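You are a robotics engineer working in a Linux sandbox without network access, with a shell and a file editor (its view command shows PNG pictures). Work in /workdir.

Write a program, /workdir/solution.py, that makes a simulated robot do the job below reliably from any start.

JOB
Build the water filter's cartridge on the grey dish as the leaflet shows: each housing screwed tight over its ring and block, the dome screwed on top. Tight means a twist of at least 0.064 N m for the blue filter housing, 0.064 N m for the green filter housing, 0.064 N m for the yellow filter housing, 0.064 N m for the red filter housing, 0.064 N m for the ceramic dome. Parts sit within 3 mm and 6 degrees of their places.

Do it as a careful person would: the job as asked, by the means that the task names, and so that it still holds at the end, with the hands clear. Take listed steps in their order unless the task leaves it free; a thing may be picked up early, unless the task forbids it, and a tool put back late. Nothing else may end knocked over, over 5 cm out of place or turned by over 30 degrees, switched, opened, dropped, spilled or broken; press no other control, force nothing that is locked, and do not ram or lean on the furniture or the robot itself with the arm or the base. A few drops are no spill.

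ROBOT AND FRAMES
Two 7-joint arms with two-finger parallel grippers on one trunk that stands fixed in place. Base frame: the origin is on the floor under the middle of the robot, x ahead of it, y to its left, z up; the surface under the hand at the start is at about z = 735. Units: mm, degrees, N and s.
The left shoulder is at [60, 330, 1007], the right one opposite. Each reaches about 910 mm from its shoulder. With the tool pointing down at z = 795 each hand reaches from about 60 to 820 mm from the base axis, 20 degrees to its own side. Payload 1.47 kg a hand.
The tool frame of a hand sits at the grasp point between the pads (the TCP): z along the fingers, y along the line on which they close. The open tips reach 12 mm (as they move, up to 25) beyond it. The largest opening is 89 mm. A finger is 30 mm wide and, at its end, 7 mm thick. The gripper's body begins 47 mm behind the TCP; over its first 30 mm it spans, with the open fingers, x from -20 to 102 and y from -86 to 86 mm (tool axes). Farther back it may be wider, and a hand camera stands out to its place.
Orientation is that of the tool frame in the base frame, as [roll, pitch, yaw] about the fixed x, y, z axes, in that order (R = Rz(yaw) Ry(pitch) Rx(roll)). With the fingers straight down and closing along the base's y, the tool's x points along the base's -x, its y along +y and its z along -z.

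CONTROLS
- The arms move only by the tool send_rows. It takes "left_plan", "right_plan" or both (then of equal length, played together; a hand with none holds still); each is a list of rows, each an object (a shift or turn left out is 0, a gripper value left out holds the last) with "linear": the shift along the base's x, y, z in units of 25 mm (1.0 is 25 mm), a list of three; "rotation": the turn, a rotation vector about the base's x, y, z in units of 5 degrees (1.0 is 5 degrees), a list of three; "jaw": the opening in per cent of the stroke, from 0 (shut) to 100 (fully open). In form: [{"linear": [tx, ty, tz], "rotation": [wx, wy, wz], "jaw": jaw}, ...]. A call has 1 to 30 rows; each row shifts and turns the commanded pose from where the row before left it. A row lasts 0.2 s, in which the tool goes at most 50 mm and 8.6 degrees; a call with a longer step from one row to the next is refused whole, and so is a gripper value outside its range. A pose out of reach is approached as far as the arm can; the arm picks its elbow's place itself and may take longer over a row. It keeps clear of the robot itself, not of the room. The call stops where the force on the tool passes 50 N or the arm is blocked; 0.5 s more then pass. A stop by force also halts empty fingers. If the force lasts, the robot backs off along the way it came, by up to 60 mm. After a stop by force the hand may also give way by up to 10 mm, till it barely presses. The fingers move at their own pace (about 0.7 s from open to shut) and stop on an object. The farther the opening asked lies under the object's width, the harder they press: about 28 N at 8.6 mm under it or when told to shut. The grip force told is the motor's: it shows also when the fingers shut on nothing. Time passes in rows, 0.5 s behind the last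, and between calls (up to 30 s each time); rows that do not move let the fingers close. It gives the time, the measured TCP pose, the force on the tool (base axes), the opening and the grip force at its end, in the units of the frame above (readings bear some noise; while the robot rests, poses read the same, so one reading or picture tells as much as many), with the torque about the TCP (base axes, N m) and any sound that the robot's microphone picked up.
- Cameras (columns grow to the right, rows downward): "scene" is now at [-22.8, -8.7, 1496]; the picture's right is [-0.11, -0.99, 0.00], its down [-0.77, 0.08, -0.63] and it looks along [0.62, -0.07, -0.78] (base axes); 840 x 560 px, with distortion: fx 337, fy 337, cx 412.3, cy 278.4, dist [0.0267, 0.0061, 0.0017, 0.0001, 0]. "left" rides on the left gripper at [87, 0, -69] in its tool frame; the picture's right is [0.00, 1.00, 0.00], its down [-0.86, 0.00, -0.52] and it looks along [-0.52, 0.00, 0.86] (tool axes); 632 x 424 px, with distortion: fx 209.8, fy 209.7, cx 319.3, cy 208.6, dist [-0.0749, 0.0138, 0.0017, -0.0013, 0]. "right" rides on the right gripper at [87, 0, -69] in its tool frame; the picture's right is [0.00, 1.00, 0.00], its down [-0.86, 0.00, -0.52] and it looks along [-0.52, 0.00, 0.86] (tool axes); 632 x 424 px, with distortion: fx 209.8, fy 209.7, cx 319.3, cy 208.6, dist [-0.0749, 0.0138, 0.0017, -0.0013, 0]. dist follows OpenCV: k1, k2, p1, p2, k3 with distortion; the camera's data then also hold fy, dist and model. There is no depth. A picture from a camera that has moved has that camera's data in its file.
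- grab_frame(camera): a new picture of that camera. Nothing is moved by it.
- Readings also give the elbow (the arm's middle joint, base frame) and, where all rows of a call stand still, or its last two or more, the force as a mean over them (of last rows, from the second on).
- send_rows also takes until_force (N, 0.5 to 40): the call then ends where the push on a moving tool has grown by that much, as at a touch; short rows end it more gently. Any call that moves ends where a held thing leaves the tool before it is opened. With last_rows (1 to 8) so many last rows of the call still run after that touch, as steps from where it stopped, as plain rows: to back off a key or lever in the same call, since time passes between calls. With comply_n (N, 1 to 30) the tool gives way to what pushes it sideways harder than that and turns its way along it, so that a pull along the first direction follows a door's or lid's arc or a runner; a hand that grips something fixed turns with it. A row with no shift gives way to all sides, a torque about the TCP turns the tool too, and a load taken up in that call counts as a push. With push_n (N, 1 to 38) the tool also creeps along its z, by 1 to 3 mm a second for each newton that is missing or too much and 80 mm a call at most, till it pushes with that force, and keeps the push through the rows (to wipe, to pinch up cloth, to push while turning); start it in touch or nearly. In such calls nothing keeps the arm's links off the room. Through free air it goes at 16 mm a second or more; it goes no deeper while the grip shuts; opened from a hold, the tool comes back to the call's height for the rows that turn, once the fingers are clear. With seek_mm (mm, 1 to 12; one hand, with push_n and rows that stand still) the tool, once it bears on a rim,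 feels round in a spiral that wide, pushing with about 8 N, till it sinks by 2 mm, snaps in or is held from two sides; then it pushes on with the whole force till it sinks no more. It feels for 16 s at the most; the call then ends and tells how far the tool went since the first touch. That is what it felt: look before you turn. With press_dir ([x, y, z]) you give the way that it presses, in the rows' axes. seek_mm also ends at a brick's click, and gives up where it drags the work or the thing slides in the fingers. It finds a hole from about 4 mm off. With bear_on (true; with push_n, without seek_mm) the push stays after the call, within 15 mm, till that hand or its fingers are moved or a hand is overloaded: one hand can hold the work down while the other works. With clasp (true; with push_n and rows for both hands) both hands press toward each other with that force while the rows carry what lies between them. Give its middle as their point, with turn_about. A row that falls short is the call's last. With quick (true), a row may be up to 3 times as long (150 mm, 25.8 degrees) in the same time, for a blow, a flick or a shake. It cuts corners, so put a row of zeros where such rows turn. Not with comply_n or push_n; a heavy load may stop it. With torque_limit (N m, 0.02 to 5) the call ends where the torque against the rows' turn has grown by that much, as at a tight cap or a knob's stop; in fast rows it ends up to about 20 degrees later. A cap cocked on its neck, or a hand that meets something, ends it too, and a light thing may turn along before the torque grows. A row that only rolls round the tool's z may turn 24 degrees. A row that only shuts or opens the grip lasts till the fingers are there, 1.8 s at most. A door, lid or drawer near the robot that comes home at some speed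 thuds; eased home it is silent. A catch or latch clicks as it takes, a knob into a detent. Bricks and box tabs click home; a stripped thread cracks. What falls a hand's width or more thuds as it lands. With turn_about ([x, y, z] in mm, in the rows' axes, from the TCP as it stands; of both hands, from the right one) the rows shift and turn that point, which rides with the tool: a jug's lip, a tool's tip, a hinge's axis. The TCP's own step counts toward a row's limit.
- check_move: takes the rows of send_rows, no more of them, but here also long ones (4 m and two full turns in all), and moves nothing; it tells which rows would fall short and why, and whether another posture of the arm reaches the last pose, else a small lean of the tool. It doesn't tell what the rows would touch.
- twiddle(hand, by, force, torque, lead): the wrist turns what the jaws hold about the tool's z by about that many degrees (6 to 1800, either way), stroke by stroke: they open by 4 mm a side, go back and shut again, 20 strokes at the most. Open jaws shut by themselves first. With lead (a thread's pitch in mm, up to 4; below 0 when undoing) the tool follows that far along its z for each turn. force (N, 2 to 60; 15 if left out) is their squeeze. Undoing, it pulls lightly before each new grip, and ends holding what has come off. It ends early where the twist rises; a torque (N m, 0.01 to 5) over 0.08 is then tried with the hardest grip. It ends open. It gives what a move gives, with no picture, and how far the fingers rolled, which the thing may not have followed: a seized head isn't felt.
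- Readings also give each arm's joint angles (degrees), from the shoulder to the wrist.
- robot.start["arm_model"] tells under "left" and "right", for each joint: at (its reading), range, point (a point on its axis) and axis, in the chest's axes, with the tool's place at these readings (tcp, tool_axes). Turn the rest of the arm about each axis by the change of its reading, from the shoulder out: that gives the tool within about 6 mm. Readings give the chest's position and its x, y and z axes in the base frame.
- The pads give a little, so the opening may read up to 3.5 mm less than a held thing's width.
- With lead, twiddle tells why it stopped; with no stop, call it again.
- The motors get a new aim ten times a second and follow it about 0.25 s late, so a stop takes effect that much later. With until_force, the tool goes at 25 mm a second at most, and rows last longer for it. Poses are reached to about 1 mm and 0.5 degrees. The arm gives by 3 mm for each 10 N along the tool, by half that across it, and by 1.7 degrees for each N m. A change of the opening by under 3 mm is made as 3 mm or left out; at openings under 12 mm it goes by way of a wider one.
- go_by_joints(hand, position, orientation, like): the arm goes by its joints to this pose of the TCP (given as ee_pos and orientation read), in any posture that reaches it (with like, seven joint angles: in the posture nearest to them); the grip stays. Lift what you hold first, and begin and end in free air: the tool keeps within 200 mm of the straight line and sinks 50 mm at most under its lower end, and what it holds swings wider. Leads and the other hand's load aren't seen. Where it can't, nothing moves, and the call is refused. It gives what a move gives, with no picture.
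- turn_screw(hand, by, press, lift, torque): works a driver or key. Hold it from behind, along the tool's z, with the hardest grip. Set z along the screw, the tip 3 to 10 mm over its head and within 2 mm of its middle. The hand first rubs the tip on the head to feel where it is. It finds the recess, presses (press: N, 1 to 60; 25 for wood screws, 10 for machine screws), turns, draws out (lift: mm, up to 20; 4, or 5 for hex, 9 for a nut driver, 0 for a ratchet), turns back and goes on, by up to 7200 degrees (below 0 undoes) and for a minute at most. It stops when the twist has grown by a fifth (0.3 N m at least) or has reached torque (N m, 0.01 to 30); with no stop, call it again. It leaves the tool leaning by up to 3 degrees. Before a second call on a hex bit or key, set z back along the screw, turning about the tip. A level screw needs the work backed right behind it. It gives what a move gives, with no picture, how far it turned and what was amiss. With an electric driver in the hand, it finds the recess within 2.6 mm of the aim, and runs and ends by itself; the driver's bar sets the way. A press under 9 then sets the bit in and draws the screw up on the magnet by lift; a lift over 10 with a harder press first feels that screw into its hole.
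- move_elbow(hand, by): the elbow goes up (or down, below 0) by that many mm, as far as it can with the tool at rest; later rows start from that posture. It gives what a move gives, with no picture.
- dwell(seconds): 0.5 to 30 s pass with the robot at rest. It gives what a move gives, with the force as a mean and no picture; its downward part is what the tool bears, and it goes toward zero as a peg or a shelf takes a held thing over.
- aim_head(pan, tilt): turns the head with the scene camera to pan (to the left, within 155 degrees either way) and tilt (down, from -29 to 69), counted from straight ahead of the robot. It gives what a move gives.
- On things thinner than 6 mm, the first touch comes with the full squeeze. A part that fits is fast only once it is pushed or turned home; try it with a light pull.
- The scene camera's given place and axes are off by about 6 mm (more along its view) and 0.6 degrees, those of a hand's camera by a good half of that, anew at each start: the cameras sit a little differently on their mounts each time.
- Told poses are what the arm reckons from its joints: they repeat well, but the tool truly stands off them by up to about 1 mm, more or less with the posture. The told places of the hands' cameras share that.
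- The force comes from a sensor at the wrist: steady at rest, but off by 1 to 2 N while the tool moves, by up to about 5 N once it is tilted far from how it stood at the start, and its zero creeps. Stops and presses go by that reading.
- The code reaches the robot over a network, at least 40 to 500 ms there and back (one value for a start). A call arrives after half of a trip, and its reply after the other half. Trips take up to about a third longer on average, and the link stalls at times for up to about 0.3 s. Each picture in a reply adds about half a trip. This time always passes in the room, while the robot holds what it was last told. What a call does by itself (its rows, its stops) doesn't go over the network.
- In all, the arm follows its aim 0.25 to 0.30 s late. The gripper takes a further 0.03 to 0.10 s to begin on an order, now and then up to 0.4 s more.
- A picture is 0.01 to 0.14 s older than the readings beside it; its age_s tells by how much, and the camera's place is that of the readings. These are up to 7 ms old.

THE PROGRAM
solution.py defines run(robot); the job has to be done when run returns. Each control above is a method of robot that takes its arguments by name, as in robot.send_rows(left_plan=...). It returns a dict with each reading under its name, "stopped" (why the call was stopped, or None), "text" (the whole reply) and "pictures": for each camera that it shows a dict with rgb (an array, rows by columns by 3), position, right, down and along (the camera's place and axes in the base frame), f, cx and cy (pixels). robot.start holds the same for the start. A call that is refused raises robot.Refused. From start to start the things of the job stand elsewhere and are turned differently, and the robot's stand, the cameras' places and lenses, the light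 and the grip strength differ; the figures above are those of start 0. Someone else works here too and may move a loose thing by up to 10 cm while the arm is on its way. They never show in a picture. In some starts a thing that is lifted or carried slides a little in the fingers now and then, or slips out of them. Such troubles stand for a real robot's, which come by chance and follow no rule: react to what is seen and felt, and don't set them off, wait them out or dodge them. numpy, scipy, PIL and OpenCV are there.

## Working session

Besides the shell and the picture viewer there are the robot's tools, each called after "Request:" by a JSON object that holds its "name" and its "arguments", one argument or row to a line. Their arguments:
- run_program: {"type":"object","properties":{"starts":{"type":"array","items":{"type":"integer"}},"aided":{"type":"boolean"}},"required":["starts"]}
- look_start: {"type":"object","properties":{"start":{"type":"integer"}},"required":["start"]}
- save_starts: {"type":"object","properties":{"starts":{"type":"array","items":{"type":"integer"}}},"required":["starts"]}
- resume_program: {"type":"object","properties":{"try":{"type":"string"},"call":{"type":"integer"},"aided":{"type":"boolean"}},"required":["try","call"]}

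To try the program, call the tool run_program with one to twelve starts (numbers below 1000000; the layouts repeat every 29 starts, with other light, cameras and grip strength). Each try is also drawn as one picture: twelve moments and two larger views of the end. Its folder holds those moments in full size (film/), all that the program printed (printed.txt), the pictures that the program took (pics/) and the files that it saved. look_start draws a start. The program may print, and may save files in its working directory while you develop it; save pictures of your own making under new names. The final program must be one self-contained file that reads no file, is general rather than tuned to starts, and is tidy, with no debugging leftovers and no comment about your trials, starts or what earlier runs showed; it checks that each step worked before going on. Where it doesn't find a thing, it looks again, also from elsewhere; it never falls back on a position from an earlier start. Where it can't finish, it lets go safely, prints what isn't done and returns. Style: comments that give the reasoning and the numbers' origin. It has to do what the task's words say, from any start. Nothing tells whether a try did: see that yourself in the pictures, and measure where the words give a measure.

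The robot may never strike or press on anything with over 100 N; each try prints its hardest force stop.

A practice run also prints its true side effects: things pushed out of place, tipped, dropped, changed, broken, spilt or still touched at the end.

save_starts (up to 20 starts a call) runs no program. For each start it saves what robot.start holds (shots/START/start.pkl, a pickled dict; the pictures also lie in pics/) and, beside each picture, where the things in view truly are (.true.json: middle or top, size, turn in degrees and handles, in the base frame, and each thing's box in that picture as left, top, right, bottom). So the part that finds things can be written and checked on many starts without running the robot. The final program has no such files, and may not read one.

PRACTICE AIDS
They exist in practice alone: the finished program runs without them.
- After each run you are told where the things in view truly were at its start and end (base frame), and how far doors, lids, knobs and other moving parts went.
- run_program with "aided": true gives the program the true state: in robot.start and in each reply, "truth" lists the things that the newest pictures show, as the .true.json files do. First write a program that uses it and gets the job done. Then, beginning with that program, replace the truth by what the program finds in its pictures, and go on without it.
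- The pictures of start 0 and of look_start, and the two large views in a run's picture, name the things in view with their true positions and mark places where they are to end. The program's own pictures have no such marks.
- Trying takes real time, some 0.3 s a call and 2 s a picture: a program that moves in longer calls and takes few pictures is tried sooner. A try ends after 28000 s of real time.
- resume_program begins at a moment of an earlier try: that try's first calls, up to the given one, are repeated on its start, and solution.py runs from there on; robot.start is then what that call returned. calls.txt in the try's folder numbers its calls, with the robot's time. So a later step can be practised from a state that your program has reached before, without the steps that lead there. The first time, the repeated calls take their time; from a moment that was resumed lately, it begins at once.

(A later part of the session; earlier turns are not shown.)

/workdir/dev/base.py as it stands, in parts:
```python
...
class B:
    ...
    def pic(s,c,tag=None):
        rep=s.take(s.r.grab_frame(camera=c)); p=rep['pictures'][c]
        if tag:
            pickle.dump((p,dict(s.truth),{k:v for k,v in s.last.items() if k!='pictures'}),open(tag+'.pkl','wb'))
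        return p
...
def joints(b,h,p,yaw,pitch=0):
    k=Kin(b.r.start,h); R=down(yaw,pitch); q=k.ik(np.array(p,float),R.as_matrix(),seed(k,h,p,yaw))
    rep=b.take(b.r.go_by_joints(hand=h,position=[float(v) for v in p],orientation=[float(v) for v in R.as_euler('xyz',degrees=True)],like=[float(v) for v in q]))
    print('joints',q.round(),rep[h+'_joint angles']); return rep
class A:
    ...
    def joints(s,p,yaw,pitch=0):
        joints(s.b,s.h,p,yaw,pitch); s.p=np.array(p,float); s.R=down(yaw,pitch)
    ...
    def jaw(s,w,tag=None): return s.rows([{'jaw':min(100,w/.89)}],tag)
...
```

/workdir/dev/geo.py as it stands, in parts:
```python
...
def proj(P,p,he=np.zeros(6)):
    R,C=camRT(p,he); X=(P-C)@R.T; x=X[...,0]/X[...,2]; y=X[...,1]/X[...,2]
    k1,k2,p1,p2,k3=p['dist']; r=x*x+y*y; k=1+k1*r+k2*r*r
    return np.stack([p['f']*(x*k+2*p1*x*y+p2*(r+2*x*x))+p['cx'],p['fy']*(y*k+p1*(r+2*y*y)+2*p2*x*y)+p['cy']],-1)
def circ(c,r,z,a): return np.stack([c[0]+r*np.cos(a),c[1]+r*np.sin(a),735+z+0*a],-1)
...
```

Request:
{"name": "resume_program", "arguments": {
  "try": "runs/012_start0",
  "call": 41,
  "aided": true
}}

```text
start 0: the program ran to its end; ended at 103 s after 44 calls; force stops 0; side effects: fc dish is still touched; fc seal0 is still touched; fc housing0 is still touched; picture: runs/013_start0/film.png
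truly, at the start (base frame, mm): filter dish middle [521.0, 17.0, 749.0], turned -179.0 degrees; blue sealing ring middle [729.0, -255.0, 751.0], turned -90.0 degrees; mineral stone block middle [516.0, -167.0, 747.0], turned -7.0 degrees; green sealing ring middle [729.0, -80.0, 751.0], turned -90.0 degrees; coral sand block middle [818.0, -388.0, 747.0], turned -86.0 degrees; yellow sealing ring middle [729.0, -340.0, 751.0], turned -90.0 degrees; carbon block middle [696.0, -426.0, 747.0], turned -15.0 degrees; red sealing ring middle [729.0, -165.0, 751.0], turned -90.0 degrees; resin block middle [463.0, -297.0, 747.0], turned -24.0 degrees; blue filter housing middle [681.0, 52.0, 754.0], turned 41.0 degrees; green filter housing middle [689.0, 158.0, 754.0], turned 2.0 degrees; yellow filter housing middle [661.0, 296.0, 754.0], turned -82.0 degrees; red filter housing middle [509.0, 223.0, 754.0], turned -100.0 degrees; ceramic dome middle [604.0, -197.0, 756.0], turned -65.0 degrees
truly, at the end (base frame, mm): filter dish middle [527.0, 14.0, 749.0], turned 163.0 degrees; blue sealing ring middle [527.0, 13.0, 753.0], turned -77.0 degrees; mineral stone block middle [527.0, 15.0, 763.0], turned 5.0 degrees; green sealing ring middle [729.0, -80.0, 751.0], turned -90.0 degrees; coral sand block middle [818.0, -388.0, 747.0], turned -86.0 degrees; yellow sealing ring middle [729.0, -340.0, 751.0], turned -90.0 degrees; carbon block middle [696.0, -426.0, 747.0], turned -15.0 degrees; red sealing ring middle [729.0, -165.0, 751.0], turned -90.0 degrees; resin block middle [463.0, -297.0, 747.0], turned -24.0 degrees; blue filter housing middle [527.0, 14.0, 775.0], turned 114.0 degrees; yellow filter housing middle [661.0, 296.0, 754.0], turned -82.0 degrees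; red filter housing middle [509.0, 223.0, 754.0], turned -100.0 degrees; ceramic dome middle [604.0, -197.0, 756.0], turned -65.0 degrees; wooden drainer middle [729.0, -210.0, 742.0], turned -90.0 degrees; leaflet middle [896.0, 5.0, 868.0], turned -90.0 degrees
7.0]  []
 z 781.8 yaw 129.1 F [0.3, -3.0, 0.2] T [-0.02, 0.01, 0.0] | 170.0 757.0 -179.0 [521.0, 17.0]  []
 z 781.8 yaw 125.8 F [0.2, -3.0, 0.4] T [-0.04, 0.03, -0.01] | 167.0 757.0 -179.0 [521.0, 17.0]  []
 z 781.8 yaw 123.2 F [0.3, -2.9, 0.1] T [-0.05, 0.01, 0.01] | 165.0 757.0 -179.0 [521.0, 17.0]  []
 z 781.8 yaw 120.0 F [0.7, -2.7, 0.3] T [-0.2, 0.08, 0.01] | 161.0 757.0 -179.0 [521.0, 17.0]  []
 z 781.7 yaw 116.8 F [0.2, -3.0, 0.5] T [-0.07, 0.0, 0.02] | 158.0 757.0 -179.0 [521.0, 17.0]  []
 z 781.7 yaw 113.9 F [0.1, -3.3, 0.3] T [-0.08, -0.01, 0.03] | 155.0 757.0 -179.0 [521.0, 17.0]  []
 z 781.7 yaw 111.0 F [0.8, -2.6, 0.1] T [-0.06, -0.01, 0.05] | 152.0 757.0 -179.0 [521.0, 17.0]  []
 z 781.7 yaw 108.2 F [0.5, -3.0, 0.3] T [-0.04, 0.0, 0.06] | 150.0 757.0 -179.0 [521.0, 17.0]  []
 z 781.6 yaw 105.1 F [-0.1, -3.0, 0.3] T [-0.09, 0.02, 0.07] | 147.0 757.0 -179.0 [521.0, 17.0]  []
 z 781.6 yaw 102.1 F [0.5, -2.9, -0.1] T [-0.15, 0.05, 0.09] | 144.0 756.0 -179.0 [521.0, 17.0]  []
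 z 781.6 yaw 99.2 F [0.3, -2.8, 0.1] T [0.0, -0.01, 0.09] | 141.0 756.0 -179.0 [521.0, 17.0]  []
 z 781.6 yaw 96.3 F [0.0, -3.2, 0.0] T [-0.03, 0.02, 0.1] | 138.0 756.0 -179.0 [521.0, 17.0]  []
 z 781.5 yaw 93.4 F [-0.1, -1.4, 0.1] T [-0.04, -0.01, 0.11] | 135.0 756.0 -179.0 [521.0, 17.0]  []
 z 781.5 yaw 90.1 F [0.0, -0.3, 0.0] T [-0.04, -0.01, 0.11] | 132.0 756.0 -179.0 [521.0, 17.0]  []
 z 781.4 yaw 87.9 F [-0.3, -0.2, -0.2] T [-0.03, 0.01, 0.36] | 130.0 756.0 179.0 [521.0, 17.0]  []
 z 781.3 yaw 84.6 F [-0.6, 0.4, 0.3] T [0.02, -0.04, 0.32] | 127.0 756.0 176.0 [521.0, 18.0]  []
 z 781.3 yaw 81.9 F [0.1, 0.2, -0.3] T [-0.03, -0.02, 0.42] | 124.0 756.0 174.0 [521.0, 18.0]  []
 z 781.3 yaw 78.8 F [-2.2, 0.5, 1.5] T [-0.04, 0.02, 0.48] | 121.0 756.0 171.0 [521.0, 18.0]  []
 z 781.3 yaw 75.7 F [-0.1, 0.1, -0.3] T [-0.02, -0.02, 0.3] | 119.0 756.0 168.0 [521.0, 18.0]  []
 z 781.2 yaw 72.7 F [-0.8, 0.6, -0.3] T [-0.01, -0.05, 0.37] | 116.0 756.0 166.0 [521.0, 18.0]  []
push5 z 780.8 yaw 66.7 F [-4.0, 0.7, 4.2] T [0.01, 0.08, 0.37] | 116.0 756.0 166.0 [521.0, 18.0]  []
push10 z 778.8 yaw 60.4 F [-6.4, 1.5, 9.2] T [0.04, 0.13, 0.18] | 116.0 756.0 166.0 [521.0, 18.0]  []
push20 z 776.1 yaw 55.2 F [-11.6, 5.2, 18.8] T [-0.07, -0.17, 0.72] | 115.0 756.0 165.0 [522.0, 18.0]  []
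push30 z 773.6 yaw 49.3 F [-14.3, 10.3, 28.6] T [-0.34, -0.29, 0.64] | 115.0 756.0 165.0 [522.0, 18.0]  []
push38 z 772.3 yaw 43.4 F [-7.8, 4.2, 37.3] T [0.53, 0.69, 0.72] | 114.0 756.0 163.0 [527.0, 14.0]  []
```

```bash
cd /workdir; head -28 $(ls -d runs/* | tail -1)/printed.txt | cut -c1-200
```

```text
ight_orientation: [-179.9, 0.0, 0.0]
right_ft_force: [0.0, -0.1, 0.1]
right_mean force: [-0.02, -0.11, 0.06]
right_torque: [0.01, 0.0, 0.0]
right_gripper_width: 60.1
right_grip_force: 0.0
right_joint angles: [-10.1, -22.9, -1.5, 142.3, -0.6, 60.6, -11.2]
right_elbow: [-4.9, -320.1, 1297.0]
chest position: [-0.1, -0.1, 1006.9]
chest axes: [[1.0, 0.0, 0.0], [0.0, 1.0, 0.0], [0.0, 0.0, 1.0]]
head pan, tilt: [-6.3, 51.1]
 z 783.3 yaw 99.9 F [-0.2, -2.3, -0.2] T [-0.01, -0.03, -0.01] | 81.0 759.0 -179.0 [521.0, 17.0]  []
 z 783.0 yaw 49.8 F [-0.1, -2.9, -0.1] T [-0.04, 0.0, 0.02] | 31.0 759.0 -179.0 [521.0, 17.0]  []
 z 782.6 yaw -0.1 F [0.0, -0.8, -0.2] T [-0.04, -0.02, -0.01] | -19.0 758.0 -179.0 [521.0, 17.0]  []
 z 782.3 yaw -49.9 F [0.2, 0.0, -0.1] T [-0.05, -0.03, -0.01] | -68.0 758.0 -179.0 [521.0, 17.0]  []
 z 781.9 yaw -100.1 F [0.1, 0.0, -0.1] T [-0.02, -0.02, -0.01] | -119.0 757.0 -179.0 [521.0, 17.0]  []
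 z 781.4 yaw -150.1 F [0.1, 0.5, -0.2] T [-0.01, -0.01, -0.02] | -168.0 757.0 -179.0 [521.0, 17.0]  []
regrip z 782.0 yaw 150.0 F [-1.0, -1.9, 1.8] T [-0.02, -0.01, 0.0] | -169.0 757.0 -179.0 [521.0, 17.0]  []
 z 781.9 yaw 146.9 F [-0.3, -2.4, 2.2] T [-0.06, 0.02, -0.01] | -172.0 757.0 -179.0 [521.0, 17.0]  []
 z 781.9 yaw 144.0 F [-0.3, -2.7, 2.1] T [-0.02, 0.0, 0.01] | -175.0 757.0 -179.0 [521.0, 17.0]  []
 z 781.9 yaw 141.2 F [-0.6, -2.8, 2.4] T [-0.02, 0.0, 0.01] | -177.0 757.0 -179.0 [521.0, 17.0]  []
 z 781.9 yaw 138.1 F [-0.6, -2.5, 2.8] T [-0.04, 0.03, 0.01] | 180.0 757.0 -179.0 [521.0, 17.0]  []
 z 781.9 yaw 135.0 F [0.2, -3.2, -0.1] T [-0.05, -0.04, 0.0] | 176.0 757.0 -179.0 [521.0, 17.0]  []
 z 781.9 yaw 132.0 F [0.2, -3.1, 0.4] T [-0.03, 0.01, 0.01] | 173.0 757.0 -179.0 [521.0, 17.0]  []
 z 781.8 yaw 129.1 F [0.3, -3.0, 0.2] T [-0.02, 0.01, 0.0] | 170.0 757.0 -179.0 [521.0, 17.0]  []
 z 781.8 yaw 125.8 F [0.2, -3.0, 0.4] T [-0.04, 0.03, -0.01] | 167.0 757.0 -179.0 [521.0, 17.0]  []
 z 781.8 yaw 123.2 F [0.3, -2.9, 0.1] T [-0.05, 0.01, 0.01] | 165.0 757.0 -179.0 [521.0, 17.0]  []
 z 781.8 yaw 120.0 F [0.7, -2.7, 0.3] T [-0.2, 0.08, 0.01] | 161.0 757.0 -179.0 [521.0, 17.0]  []
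```

Request:
{"name": "save_starts", "arguments": {
  "starts": [100,101,102,103,104,105,106,107,108,109,110,111,112,113,114,115,116,117,118,119]
}}

```text
shots/100: start.pkl, pics/000_scene.true.json, pics/000_right.true.json, pics/000_left.true.json
shots/101: start.pkl, pics/000_scene.true.json, pics/000_right.true.json, pics/000_left.true.json
shots/102: start.pkl, pics/000_scene.true.json, pics/000_right.true.json, pics/000_left.true.json
shots/103: start.pkl, pics/000_scene.true.json, pics/000_right.true.json, pics/000_left.true.json
shots/104: start.pkl, pics/000_scene.true.json, pics/000_right.true.json, pics/000_left.true.json
shots/105: start.pkl, pics/000_scene.true.json, pics/000_right.true.json, pics/000_left.true.json
shots/106: start.pkl, pics/000_scene.true.json, pics/000_right.true.json, pics/000_left.true.json
shots/107: start.pkl, pics/000_scene.true.json, pics/000_right.true.json, pics/000_left.true.json
shots/108: start.pkl, pics/000_scene.true.json, pics/000_right.true.json, pics/000_left.true.json
shots/109: start.pkl, pics/000_scene.true.json, pics/000_right.true.json, pics/000_left.true.json
shots/110: start.pkl, pics/000_scene.true.json, pics/000_right.true.json, pics/000_left.true.json
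shots/111: start.pkl, pics/000_scene.true.json, pics/000_right.true.json, pics/000_left.true.json
shots/112: start.pkl, pics/000_scene.true.json, pics/000_right.true.json, pics/000_left.true.json
shots/113: start.pkl, pics/000_scene.true.json, pics/000_right.true.json, pics/000_left.true.json
shots/114: start.pkl, pics/000_scene.true.json, pics/000_right.true.json, pics/000_left.true.json
shots/115: start.pkl, pics/000_scene.true.json, pics/000_right.true.json, pics/000_left.true.json
shots/116: start.pkl, pics/000_scene.true.json, pics/000_right.true.json, pics/000_left.true.json
shots/117: start.pkl, pics/000_scene.true.json, pics/000_right.true.json, pics/000_left.true.json
shots/118: start.pkl, pics/000_scene.true.json, pics/000_right.true.json, pics/000_left.true.json
shots/119: start.pkl, pics/000_scene.true.json, pics/000_right.true.json, pics/000_left.true.json
```

```bash
cd /workdir; cat > dev/col.py <<'E'
import pickle,glob,json,numpy as np,cv2,sys
sys.path.insert(0,'dev')
from geo import proj,circ
from PIL import Image
S=sorted(int(d.split('/')[1]) for d in glob.glob('shots/*'))
out={}
A=np.linspace(0,6.28,24,endpoint=False)
for s in S:
    st=pickle.load(open(f'shots/{s}/start.pkl','rb'))
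    for c,p in st['pictures'].items():
        im=np.log(cv2.GaussianBlur(p['rgb'].astype(np.float32),(0,0),.7)+6)
        def at(P):
            u=proj(P,p).round().astype(int); ok=(u[:,0]>=0)&(u[:,1]>=0)&(u[:,0]<im.shape[1])&(u[:,1]<(im.shape[0] if c=='scene' else 240))
            v=im[u[ok,1],u[ok,0]]; return np.c_[v[:,0]-v[:,1],v[:,2]-v[:,1],v[:,1]]
        g=np.mgrid[350:700:10,-400:400:10].reshape(2,-1).T
        w=np.median(at(np.c_[g,735+0*g[:,0]]),0); out.setdefault(('wood',c=='scene'),[]).append(w)
        for t in json.load(open(f'shots/{s}/pics/000_{c}.true.json'))['things']:
            n=t['name']; r=t['size'][0]/2; z=t['foot_top_z'][1]-735
            if n=='leaflet': P=np.array([[t['centre'][0]-93,t['centre'][1]+y,742] for y in range(-200,200,10)])
            elif 'drainer' in n: P=np.array([[t['centre'][0]-30,t['centre'][1]+y,742] for y in range(-160,160,10)])
            else: P=circ(t['centre'],*((r-1.7,z-1) if 'ring' in n else (45,16) if 'dish' in n else (r-7,34) if 'hous' in n else (r/2,z-2)),A)
            v=at(P)
            if len(v)>20: out.setdefault((n,c=='scene'),[]).append(np.median(v,0)-w)
np.set_printoptions(precision=2,suppress=True,floatmode='fixed',sign=' ')
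for k in sorted(out):
    v=np.percentile(out[k],[5,25,50,75,95],axis=0).T
    print(f'{k[0][:16]:16s}','S' if k[1] else 'H',f'{len(out[k]):3d}',*v)
W=Image.new('RGB',(7*270,7*180))
for i,s in enumerate(S): W.paste(Image.open(f'shots/{s}/pics/000_scene.png').resize((270,180)),((i%7)*270,(i//7)*180))
W.save('pics/m1.png')
E
python3 dev/col.py
```

```text
blue filter hous H  37 [-0.56 -0.51 -0.48 -0.39 -0.33] [ 0.57  0.62  0.68  0.70  0.72] [-1.11 -0.86 -0.68 -0.63 -0.50]
blue filter hous S  49 [-0.58 -0.48 -0.34 -0.14 -0.09] [ 0.21  0.25  0.56  0.68  0.75] [-1.03 -0.89 -0.76 -0.53 -0.17]
blue sealing rin S  49 [-0.14 -0.11 -0.06  0.02  0.09] [ 0.03  0.12  0.21  0.23  0.46] [-1.15 -1.02 -0.97 -0.85 -0.69]
carbon block     H  59 [-0.12 -0.11 -0.10 -0.09 -0.04] [ 0.12  0.20  0.21  0.22  0.23] [-1.13 -1.09 -1.06 -1.03 -0.94]
carbon block     S  49 [-0.12 -0.11 -0.09 -0.04 -0.00] [ 0.04  0.12  0.20  0.22  0.24] [-1.17 -1.08 -1.04 -0.90 -0.34]
ceramic dome     H  48 [-0.07 -0.07 -0.05 -0.04  0.00] [ 0.01  0.08  0.10  0.11  0.12] [-0.03  0.10  0.16  0.20  0.27]
ceramic dome     S  49 [-0.09 -0.07 -0.06 -0.04 -0.01] [ 0.02  0.08  0.11  0.12  0.13] [-0.27  0.03  0.17  0.25  0.29]
coral sand block H  75 [-0.10 -0.09 -0.08 -0.08 -0.08] [ 0.14  0.15  0.15  0.16  0.16] [ 0.22  0.25  0.26  0.28  0.32]
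coral sand block S  49 [-0.10 -0.10 -0.09 -0.08 -0.06] [ 0.14  0.15  0.16  0.17  0.18] [ 0.06  0.25  0.28  0.30  0.33]
filter dish      H  74 [-0.17 -0.15 -0.15 -0.14 -0.13] [ 0.22  0.24  0.24  0.25  0.26] [-0.19 -0.16 -0.14 -0.10  0.01]
filter dish      S  49 [-0.16 -0.16 -0.15 -0.15 -0.15] [ 0.24  0.25  0.25  0.25  0.26] [-0.24 -0.19 -0.16 -0.14 -0.11]
green filter hou H  56 [-0.74 -0.68 -0.63 -0.47 -0.26] [-0.36 -0.31 -0.24 -0.15 -0.03] [-0.72 -0.51 -0.40 -0.31 -0.14]
green filter hou S  49 [-0.78 -0.70 -0.57 -0.34 -0.11] [-0.36 -0.31 -0.23 -0.14 -0.02] [-0.84 -0.54 -0.43 -0.31 -0.06]
green sealing ri S  49 [-0.31 -0.21 -0.09 -0.01  0.05] [-0.22 -0.20 -0.18 -0.15 -0.10] [-1.01 -0.94 -0.78 -0.65 -0.50]
jug collar       H   4 [-0.18 -0.18 -0.16 -0.13 -0.12] [ 0.22  0.24  0.26  0.27  0.28] [-1.31 -1.17 -1.10 -1.08 -1.07]
jug collar       S   1 [-0.11 -0.11 -0.11 -0.11 -0.11] [ 0.22  0.22  0.22  0.22  0.22] [-0.46 -0.46 -0.46 -0.46 -0.46]
leaflet          S   4 [-0.09 -0.09 -0.07 -0.03  0.01] [-0.02  0.06  0.12  0.15  0.15] [-0.39 -0.16 -0.00  0.07  0.07]
mineral stone bl H  77 [-0.04 -0.04 -0.03 -0.02 -0.01] [ 0.04  0.06  0.07  0.07  0.08] [-0.11 -0.08 -0.06 -0.03  0.01]
mineral stone bl S  49 [-0.05 -0.04 -0.03 -0.03 -0.02] [ 0.06  0.06  0.07  0.08  0.09] [-0.15 -0.08 -0.06 -0.03  0.00]
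red filter housi H  37 [ 0.27  0.48  0.70  0.82  1.06] [ 0.03  0.07  0.08  0.13  0.15] [-1.63 -1.22 -1.02 -0.75 -0.44]
red filter housi S  49 [ 0.07  0.29  0.60  0.86  1.00] [ 0.01  0.03  0.06  0.09  0.14] [-1.41 -1.26 -1.07 -0.63 -0.19]
red sealing ring S  49 [ 0.00  0.27  0.34  0.46  0.60] [-0.12 -0.08 -0.05  0.01  0.12] [-1.26 -1.14 -1.06 -0.99 -0.86]
resin block      H  64 [ 0.20  0.27  0.30  0.32  0.34] [-0.63 -0.57 -0.48 -0.32 -0.19] [-0.26 -0.22 -0.18 -0.13 -0.06]
resin block      S  49 [ 0.11  0.25  0.30  0.32  0.34] [-0.64 -0.59 -0.51 -0.37 -0.10] [-0.34 -0.25 -0.19 -0.15 -0.09]
wood             H  98 [ 0.08  0.11  0.13  0.15  0.18] [-0.27 -0.25 -0.23 -0.20 -0.18] [ 4.72  4.79  4.87  4.91  5.06]
wood             S  49 [ 0.09  0.12  0.13  0.15  0.18] [-0.29 -0.25 -0.24 -0.22 -0.19] [ 4.63  4.74  4.83  4.89  4.96]
wooden drainer   H   6 [ 0.12  0.12  0.13  0.14  0.15] [-0.11 -0.10 -0.10 -0.07 -0.06] [-0.79 -0.75 -0.74 -0.69 -0.66]
wooden drainer   S  25 [ 0.02  0.11  0.12  0.13  0.14] [-0.12 -0.11 -0.10 -0.09 -0.05] [-0.99 -0.89 -0.85 -0.77 -0.69]
yellow filter ho H  49 [ 0.00  0.04  0.05  0.08  0.11] [-1.17 -0.85 -0.68 -0.44 -0.04] [-0.47 -0.33 -0.15 -0.06  0.05]
yellow filter ho S  49 [-0.01  0.03  0.05  0.07  0.09] [-1.05 -0.82 -0.65 -0.24 -0.02] [-0.83 -0.33 -0.24 -0.11  0.04]
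yellow sealing r S  49 [-0.11  0.03  0.08  0.12  0.14] [-0.54 -0.47 -0.31 -0.16  0.21] [-0.99 -0.86 -0.59 -0.33  0.13]
```

View /workdir/pics/m1.png

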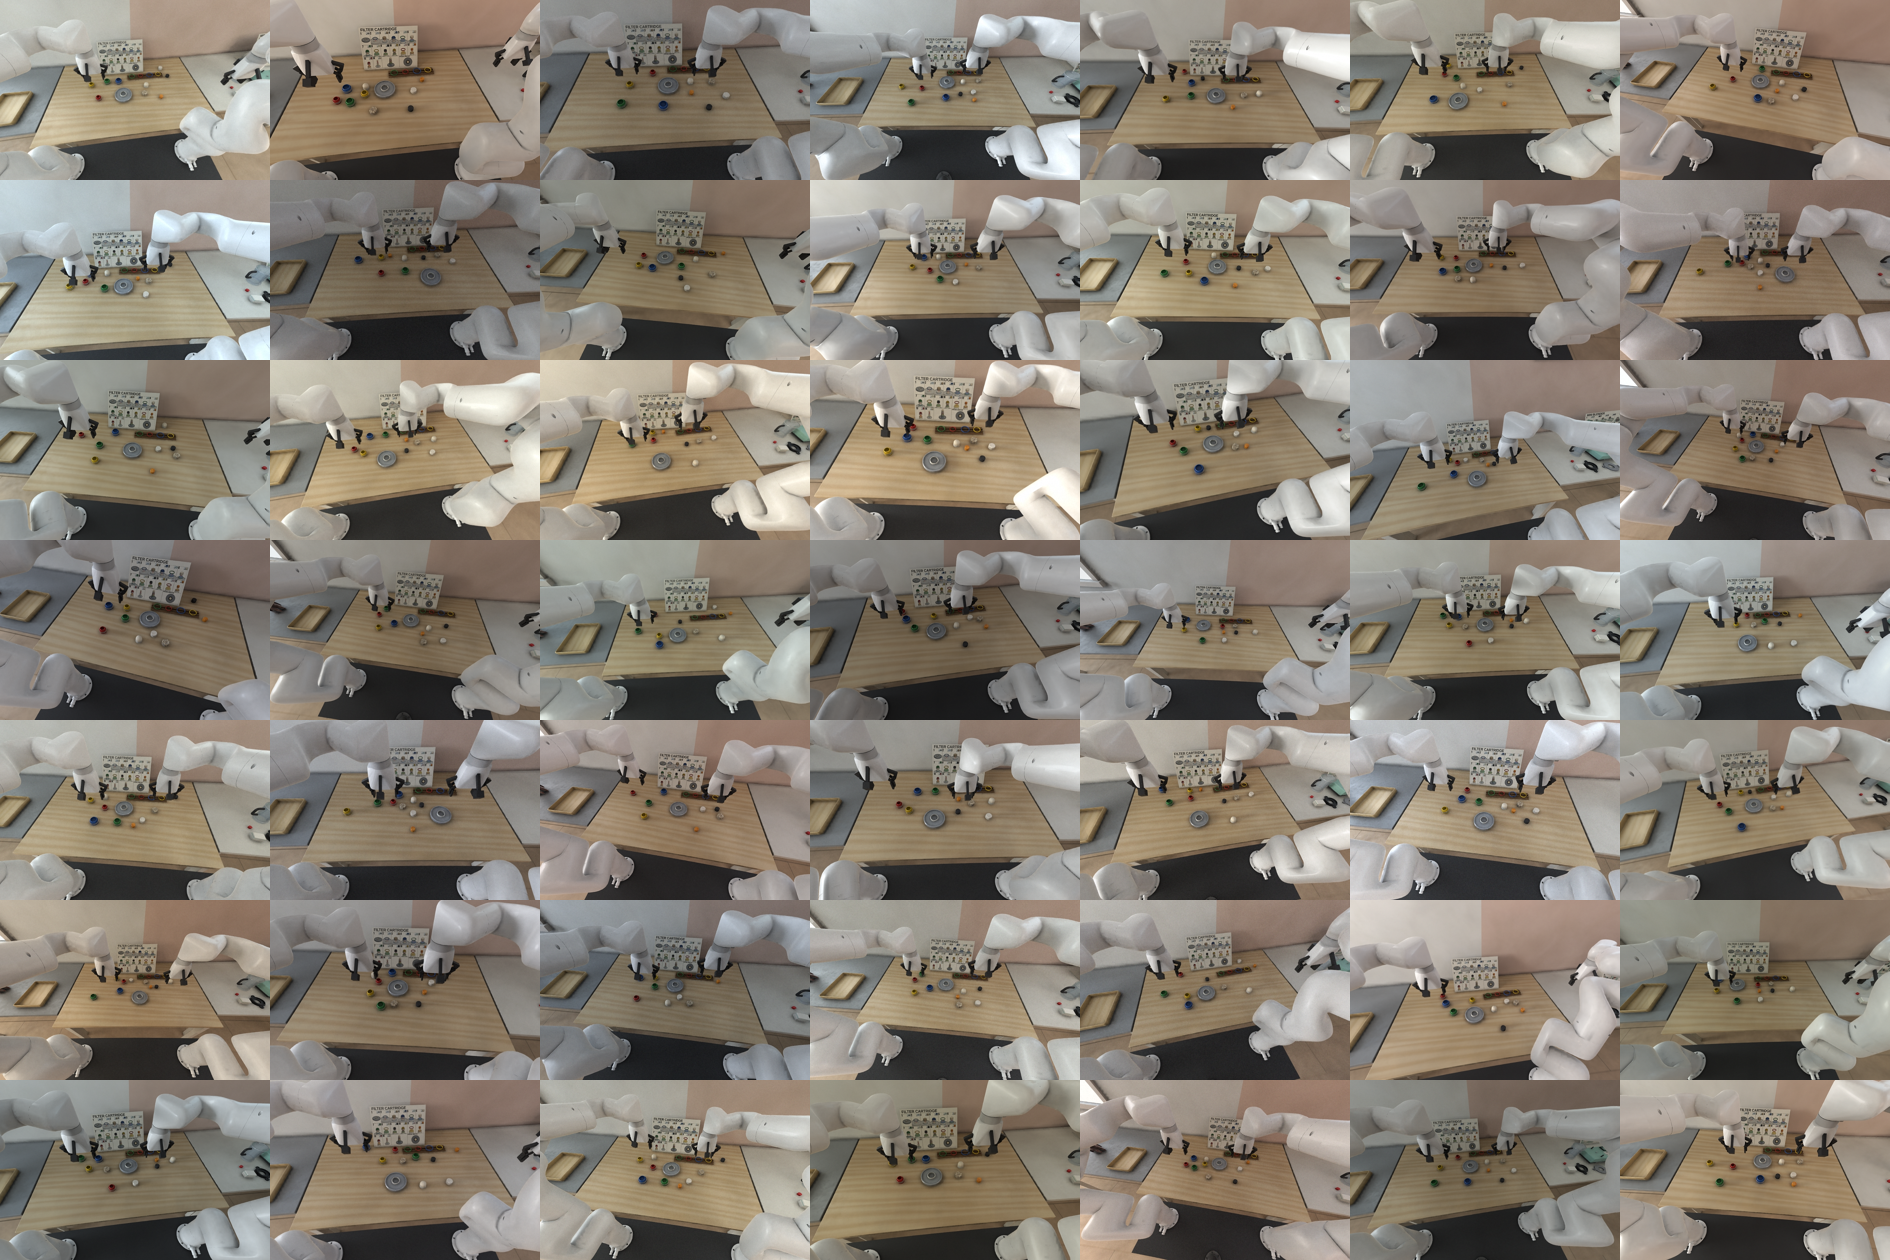

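```bash
cd /workdir; cat dev/base.py > solution.py; cat >> solution.py <<'E'
def run(robot):
    b=B(robot); arms={h:A(b,h) for h in ('left','right')}
    rng=np.random.default_rng(int(robot.start['pictures']['scene']['f']*10))
    def park(h):
        sg=1 if h=='left' else -1; arms[h].joints([330,520*sg,1000],180+35*sg)
    def az(h,c): return np.degrees(np.arctan2(c[1]-(330 if h=='left' else -330),c[0]-60))
    def rad(h,c): return np.hypot(c[1]-(330 if h=='left' else -330),c[0]-60)
    park('left'); park('right'); b.pic('scene','scene')
    for h,sg in (('left',1),('right',-1)):
        a=arms[h]; a.jaw(0)
        for y in (350,90):
            a.joints([590,y*sg,985],180,-28); b.pic(h,f'survey_{h}{y}')
        a.jaw(89); c=np.array(b.truth['filter dish']['centre']); far=rad(h,c)>690
        for i,(dy,lean,z) in enumerate(((-70,0,800),(0,30,800),(70,0,800),(0,0,860))):
            if far: dy*=.6; lean=max(lean,25)
            a.joints([c[0],c[1],z],az(h,c)+180+dy,-lean); b.pic(h,f'cal_{h}{i}')
        for n,t in list(b.truth.items()):
            c=t['centre']
            if not any(k in n for k in ('block','dome','ring','housing')) or c[1]*sg<0 or c[0]>750: continue
            if any(k in n for k in ('ring','housing','resin')) and rng.random()<.6: continue
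            lean=35 if 'ring' in n else 25 if rad(h,c)>660 else 0
            a.joints([c[0],c[1],830 if 'ring' in n else 810],az(h,c)+180+rng.uniform(-1,1)*(20 if lean else 90),-lean); b.pic(h,'look_'+n.replace(' ','_'))
        park(h)
E
```

```text
(no output)
```

Request:
{"name": "run_program", "arguments": {
  "starts": [0,4,8,13,14,17,19,23,101,112],
  "aided": true
}}

```text
start 0: the program ran to its end; ended at 55 s after 41 calls; force stops 0; side effects: none; picture: runs/015_start0/film.png
truly, at the start (base frame, mm): filter dish middle [521.0, 17.0, 749.0], turned -179.0 degrees; blue sealing ring middle [729.0, -255.0, 751.0], turned -90.0 degrees; mineral stone block middle [516.0, -167.0, 747.0], turned -7.0 degrees; green sealing ring middle [729.0, -80.0, 751.0], turned -90.0 degrees; coral sand block middle [818.0, -388.0, 747.0], turned -86.0 degrees; yellow sealing ring middle [729.0, -340.0, 751.0], turned -90.0 degrees; carbon block middle [696.0, -426.0, 747.0], turned -15.0 degrees; red sealing ring middle [729.0, -165.0, 751.0], turned -90.0 degrees; resin block middle [463.0, -297.0, 747.0], turned -24.0 degrees; blue filter housing middle [681.0, 52.0, 754.0], turned 41.0 degrees; green filter housing middle [689.0, 158.0, 754.0], turned 2.0 degrees; yellow filter housing middle [661.0, 296.0, 754.0], turned -82.0 degrees; red filter housing middle [509.0, 223.0, 754.0], turned -100.0 degrees; ceramic dome middle [604.0, -197.0, 756.0], turned -65.0 degrees
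truly, at the end (base frame, mm): filter dish middle [521.0, 17.0, 749.0], turned -179.0 degrees; blue sealing ring middle [729.0, -255.0, 751.0], turned -90.0 degrees; mineral stone block middle [516.0, -167.0, 747.0], turned -7.0 degrees; green sealing ring middle [729.0, -80.0, 751.0], turned -90.0 degrees; coral sand block middle [818.0, -388.0, 747.0], turned -86.0 degrees; yellow sealing ring middle [729.0, -340.0, 751.0], turned -90.0 degrees; carbon block middle [696.0, -426.0, 747.0], turned -15.0 degrees; red sealing ring middle [729.0, -165.0, 751.0], turned -90.0 degrees; resin block middle [463.0, -297.0, 747.0], turned -24.0 degrees; blue filter housing middle [681.0, 52.0, 754.0], turned 41.0 degrees; green filter housing middle [689.0, 158.0, 754.0], turned 2.0 degrees; yellow filter housing middle [661.0, 296.0, 754.0], turned -82.0 degrees; red filter housing middle [509.0, 223.0, 754.0], turned -100.0 degrees; ceramic dome middle [604.0, -197.0, 756.0], turned -65.0 degrees
joints [-35. -29.   0. 138.   0.  70.  -0.] [-33.8, -28.6, -1.2, 138.3, -0.5, 70.3, 0.5]
joints [-35. -29.   0. 138.   0.  70.  -0.] [-33.9, -28.7, -1.0, 138.4, -0.6, 70.3, 0.5]
joints [ -2.  -6.   0. 131.   2.  26.  -4.] [-4.3, -5.7, 1.9, 131.3, 2.7, 26.4, -4.4]
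joints [ 27.   5.   0. 117. -22.  35.  43.] [25.6, 5.3, 1.7, 116.9, -22.5, 34.5, 43.4]
joints [ 34.  29.   0. 107.  -0.  44. -70.] [32.8, 28.9, 1.6, 106.8, -1.2, 44.5, -69.3]
joints [ 34.  22.   0. 134.  -0.  -6.   0.] [34.8, 22.3, -0.4, 134.0, 0.9, -6.4, -0.6]
joints [ 34.  29.   0. 107.  -0.  44.  70.] [34.2, 28.6, 0.0, 107.2, 0.0, 44.1, 70.3]
joints [ 34.  23.   0. 105.  -0.  52.  -0.] [33.3, 22.9, 1.0, 105.0, -0.3, 51.8, 0.3]
joints [-35. -29.   0. 138.   0.  70.  -0.] [-34.0, -28.5, -1.0, 138.2, -0.3, 70.5, 0.1]
joints [ -2.  -6.   0. 131.   2.  26.  -4.] [-3.1, -5.5, 0.7, 131.1, 2.9, 26.5, -4.7]
joints [ 27.   5.   0. 117. -22.  35.  43.] [26.7, 5.4, 0.6, 116.8, -22.2, 34.5, 42.9]
joints [ 37.  32.   0. 102.  -0.  46.  70.] [36.8, 32.2, 0.3, 101.6, -0.1, 46.5, 70.4]
joints [ 37.  25.   0. 130.  -0.  -4.   0.] [36.1, 24.7, 0.7, 129.7, -0.3, -4.4, -0.1]
joints [ 37.  32.   0. 102.  -0.  46. -70.] [35.7, 32.1, 1.4, 101.7, -0.8, 46.2, -69.4]
joints [37. 27.  0. 99. -0. 54.  0.] [36.2, 26.5, 0.9, 99.6, -0.3, 53.9, 0.1]
joints [ 20.  16.   0. 125.  -0.  39. -83.] [17.8, 16.2, 1.9, 124.7, -0.5, 39.0, -82.2]
joints [ 19.  40.   0.  97. -31.   9.  37.] [18.6, 40.2, 0.4, 97.2, -31.0, 9.0, 37.2]
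joints [ -9.  43.   0.  80.  -0.  56. -64.] [-9.5, 43.4, 1.2, 80.6, -0.8, 55.9, -63.5]
joints [ 14.  28.   0. 106.  -0.  46.  41.] [13.8, 28.1, 0.0, 106.3, -0.3, 45.4, 41.4]
joints [-35. -29.   0. 138.   0.  70.  -0.] [-34.1, -28.8, -0.9, 138.5, -0.4, 70.1, 0.2]

start 4: the program ran to its end; ended at 69 s after 45 calls; force stops 0; side effects: none; picture: runs/015_start4/film.png
truly, at the start (base frame, mm): filter dish middle [544.0, -34.0, 749.0], turned -102.0 degrees; blue sealing ring middle [718.0, -302.0, 751.0], turned -89.0 degrees; mineral stone block middle [544.0, -255.0, 747.0], turned 64.0 degrees; green sealing ring middle [714.0, -127.0, 751.0], turned -89.0 degrees; coral sand block middle [886.0, -314.0, 747.0], turned 94.0 degrees; yellow sealing ring middle [720.0, -386.0, 751.0], turned -89.0 degrees; carbon block middle [735.0, 80.0, 747.0], turned 163.0 degrees; red sealing ring middle [716.0, -212.0, 751.0], turned -89.0 degrees; resin block middle [436.0, -155.0, 747.0], turned -6.0 degrees; blue filter housing middle [678.0, 172.0, 754.0], turned -145.0 degrees; green filter housing middle [539.0, 162.0, 754.0], turned -100.0 degrees; yellow filter housing middle [509.0, 350.0, 754.0], turned -128.0 degrees; red filter housing middle [820.0, 253.0, 754.0], turned 116.0 degrees; ceramic dome middle [559.0, -377.0, 756.0], turned 144.0 degrees; wooden drainer middle [717.0, -257.0, 742.0], turned -89.0 degrees
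truly, at the end (base frame, mm): filter dish middle [544.0, -34.0, 749.0], turned -102.0 degrees; blue sealing ring middle [718.0, -302.0, 751.0], turned -89.0 degrees; mineral stone block middle [544.0, -255.0, 747.0], turned 64.0 degrees; green sealing ring middle [714.0, -127.0, 751.0], turned -89.0 degrees; coral sand block middle [886.0, -314.0, 747.0], turned 94.0 degrees; yellow sealing ring middle [720.0, -386.0, 751.0], turned -89.0 degrees; carbon block middle [735.0, 80.0, 747.0], turned 163.0 degrees; red sealing ring middle [716.0, -212.0, 751.0], turned -89.0 degrees; resin block middle [436.0, -155.0, 747.0], turned -6.0 degrees; blue filter housing middle [678.0, 172.0, 754.0], turned -145.0 degrees; green filter housing middle [539.0, 162.0, 754.0], turned -100.0 degrees; yellow filter housing middle [509.0, 350.0, 754.0], turned -128.0 degrees; red filter housing middle [820.0, 253.0, 754.0], turned 116.0 degrees; ceramic dome middle [559.0, -377.0, 756.0], turned 144.0 degrees
joints [-35. -29.   0. 138.   0.  70.  -0.] [-34.1, -28.5, -0.9, 138.2, -0.5, 70.4, 0.3]
joints [-35. -29.   0. 138.  -0.  70.  -0.] [-33.5, -28.8, -1.6, 138.4, -0.5, 70.3, 0.4]
joints [ -2.  -6.   0. 131.   2.  26.  -4.] [-4.2, -5.7, 1.7, 131.2, 3.4, 26.5, -5.0]
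joints [ 27.   5.   0. 117. -22.  35.  43.] [26.1, 5.3, 1.2, 116.9, -22.5, 34.6, 43.4]
joints [ 37.  37.   0.  93.  -0.  50. -70.] [35.8, 36.9, 1.4, 93.6, -1.2, 49.3, -69.4]
joints [ 37.  28.   0. 123.  -0.  -2.   0.] [37.2, 28.2, -0.3, 123.2, -0.2, -1.2, 0.3]
joints [37. 37.  0. 93. -0. 50. 70.] [37.5, 36.8, -0.7, 93.7, 0.4, 49.3, 69.7]
joints [37. 32.  0. 91. -0. 57.  0.] [36.0, 32.1, 1.3, 90.8, -1.2, 57.1, 0.8]
joints [ 20.  45.   0.  88.   7.  23. -13.] [20.2, 44.7, -0.1, 88.0, 7.5, 22.5, -13.3]
joints [-35. -29.   0. 138.   0.  70.  -0.] [-33.7, -28.6, -1.2, 138.2, -0.7, 70.5, 0.3]
joints [ -2.  -6.   0. 131.   2.  26.  -4.] [-3.8, -5.3, 1.4, 130.7, 2.9, 27.0, -4.6]
joints [ 27.   5.   0. 117. -22.  35.  43.] [25.4, 5.5, 2.0, 116.6, -23.1, 34.9, 43.8]
joints [ 31.  30.   0. 104.  -0.  45.  70.] [31.2, 30.4, 0.2, 104.5, -0.1, 45.1, 70.0]
joints [ 31.  23.   0. 132.   0.  -5.  -0.] [30.6, 23.5, 0.5, 131.9, -1.8, -5.4, 1.3]
joints [ 31.  30.   0. 104.  -0.  45. -70.] [30.0, 30.6, 1.7, 104.1, -1.4, 45.6, -68.9]
joints [ 31.  25.   0. 102.  -0.  53.  -0.] [31.0, 24.8, 0.5, 102.4, -0.2, 52.7, 0.0]
joints [  9.  17.   0. 123.  -0.  40.  -9.] [8.6, 17.2, 0.1, 123.3, -0.1, 39.7, -8.8]
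joints [ 16.  36.   0. 107. -15.   3.  16.] [15.8, 35.5, 0.0, 106.9, -15.7, 3.0, 16.7]
joints [  7.  33.   0. 108. -45.   5.  50.] [7.2, 33.1, -0.2, 108.2, -45.4, 5.6, 50.9]
joints [ 25.   5.   0. 140.  -0.  35. -47.] [23.8, 5.3, 1.2, 139.9, -0.6, 34.9, -46.7]
joints [ -5.  19.   0. 121.  -0.  40. -37.] [-5.4, 18.9, 0.0, 120.6, -0.2, 40.6, -36.9]
joints [-35. -29.   0. 138.  -0.  70.  -0.] [-33.9, -28.4, -1.1, 138.1, -0.4, 70.4, 0.1]

start 8: the program ran to its end; ended at 68 s after 49 calls; force stops 0; side effects: none; picture: runs/015_start8/film.png
truly, at the start (base frame, mm): filter dish middle [435.0, -233.0, 749.0], turned 70.0 degrees; blue sealing ring middle [729.0, -305.0, 751.0], turned -90.0 degrees; mineral stone block middle [645.0, -331.0, 747.0], turned 43.0 degrees; green sealing ring middle [729.0, -130.0, 751.0], turned -90.0 degrees; coral sand block middle [572.0, -436.0, 747.0], turned -26.0 degrees; yellow sealing ring middle [729.0, -390.0, 751.0], turned -90.0 degrees; carbon block middle [625.0, -211.0, 747.0], turned -142.0 degrees; red sealing ring middle [729.0, -215.0, 751.0], turned -90.0 degrees; resin block middle [664.0, 66.0, 747.0], turned -122.0 degrees; blue filter housing middle [628.0, 321.0, 754.0], turned -11.0 degrees; green filter housing middle [495.0, -51.0, 754.0], turned -142.0 degrees; yellow filter housing middle [644.0, 137.0, 754.0], turned -152.0 degrees; red filter housing middle [485.0, 129.0, 754.0], turned 145.0 degrees; ceramic dome middle [626.0, -53.0, 756.0], turned 75.0 degrees; wooden drainer middle [729.0, -260.0, 742.0], turned -90.0 degrees
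truly, at the end (base frame, mm): filter dish middle [435.0, -233.0, 749.0], turned 70.0 degrees; blue sealing ring middle [729.0, -305.0, 751.0], turned -90.0 degrees; mineral stone block middle [645.0, -331.0, 747.0], turned 43.0 degrees; green sealing ring middle [729.0, -130.0, 751.0], turned -90.0 degrees; coral sand block middle [572.0, -436.0, 747.0], turned -26.0 degrees; yellow sealing ring middle [729.0, -390.0, 751.0], turned -90.0 degrees; carbon block middle [625.0, -211.0, 747.0], turned -142.0 degrees; red sealing ring middle [729.0, -215.0, 751.0], turned -90.0 degrees; resin block middle [664.0, 66.0, 747.0], turned -122.0 degrees; blue filter housing middle [628.0, 321.0, 754.0], turned -11.0 degrees; green filter housing middle [495.0, -51.0, 754.0], turned -142.0 degrees; yellow filter housing middle [644.0, 137.0, 754.0], turned -152.0 degrees; red filter housing middle [485.0, 129.0, 754.0], turned 145.0 degrees; ceramic dome middle [626.0, -53.0, 756.0], turned 75.0 degrees
joints [-35. -29.   0. 138.  -0.  70.  -0.] [-33.4, -28.8, -1.7, 138.5, -0.6, 70.2, 0.5]
joints [-35. -29.   0. 138.  -0.  70.  -0.] [-34.0, -28.6, -1.0, 138.4, -0.4, 70.2, 0.3]
joints [ -2.  -6.   0. 131.   2.  26.  -4.] [-4.0, -5.7, 1.5, 131.2, 3.0, 26.6, -4.8]
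joints [ 27.   5.   0. 117. -22.  35.  43.] [26.3, 5.3, 1.1, 116.9, -22.5, 34.7, 43.3]
joints [ 56.  52.   0.  67.   0.  61. -70.] [55.2, 52.0, 2.0, 67.1, -2.1, 60.8, -69.0]
joints [ 56.  38.   0. 106.   0.   6.  -0.] [57.0, 38.0, -0.7, 105.7, 1.2, 6.2, -0.7]
joints [56. 52.  0. 67.  0. 61. 70.] [56.2, 52.1, 0.3, 67.1, -0.5, 60.7, 70.3]
joints [56. 48.  0. 64.  0. 68. -0.] [55.3, 48.2, 1.7, 63.8, -1.3, 67.9, 0.6]
joints [18. 38.  0. 90.  0. 52. 14.] [18.1, 37.9, 0.2, 90.1, -0.2, 52.1, 13.9]
joints [ 25.  14.   0. 128.   0.  38. -85.] [25.4, 13.9, -0.1, 128.2, 0.1, 37.7, -84.8]
joints [-35. -29.   0. 138.  -0.  70.  -0.] [-33.6, -28.8, -1.4, 138.4, -0.7, 70.1, 0.7]
joints [ -2.  -6.   0. 131.   3.  26.  -4.] [-4.1, -5.6, 1.6, 131.2, 3.0, 26.5, -4.7]
joints [ 27.   5.   0. 117. -22.  35.  43.] [25.3, 5.4, 2.1, 116.6, -22.5, 35.1, 43.4]
joints [ 14.   3.   0. 146.   0.  32.  70.] [18.1, 2.5, -3.5, 145.9, 0.0, 31.5, 70.3]
joints [ 14.   2.   0. 168.  -0. -20.   0.] [20.3, 1.6, -5.9, 168.1, -0.6, -19.7, 0.6]
joints [ 14.   3.   0. 146.   0.  32. -70.] [14.7, 2.5, -0.1, 145.8, 0.2, 31.4, -69.9]
joints [ 14.  -6.   0. 143.  -0.  43.  -0.] [13.4, -6.3, 1.1, 143.2, 0.4, 43.1, -0.5]
joints [  5.  34.   0. 108.  42.   5. -46.] [4.1, 33.5, 1.2, 108.1, 40.5, 4.6, -45.5]
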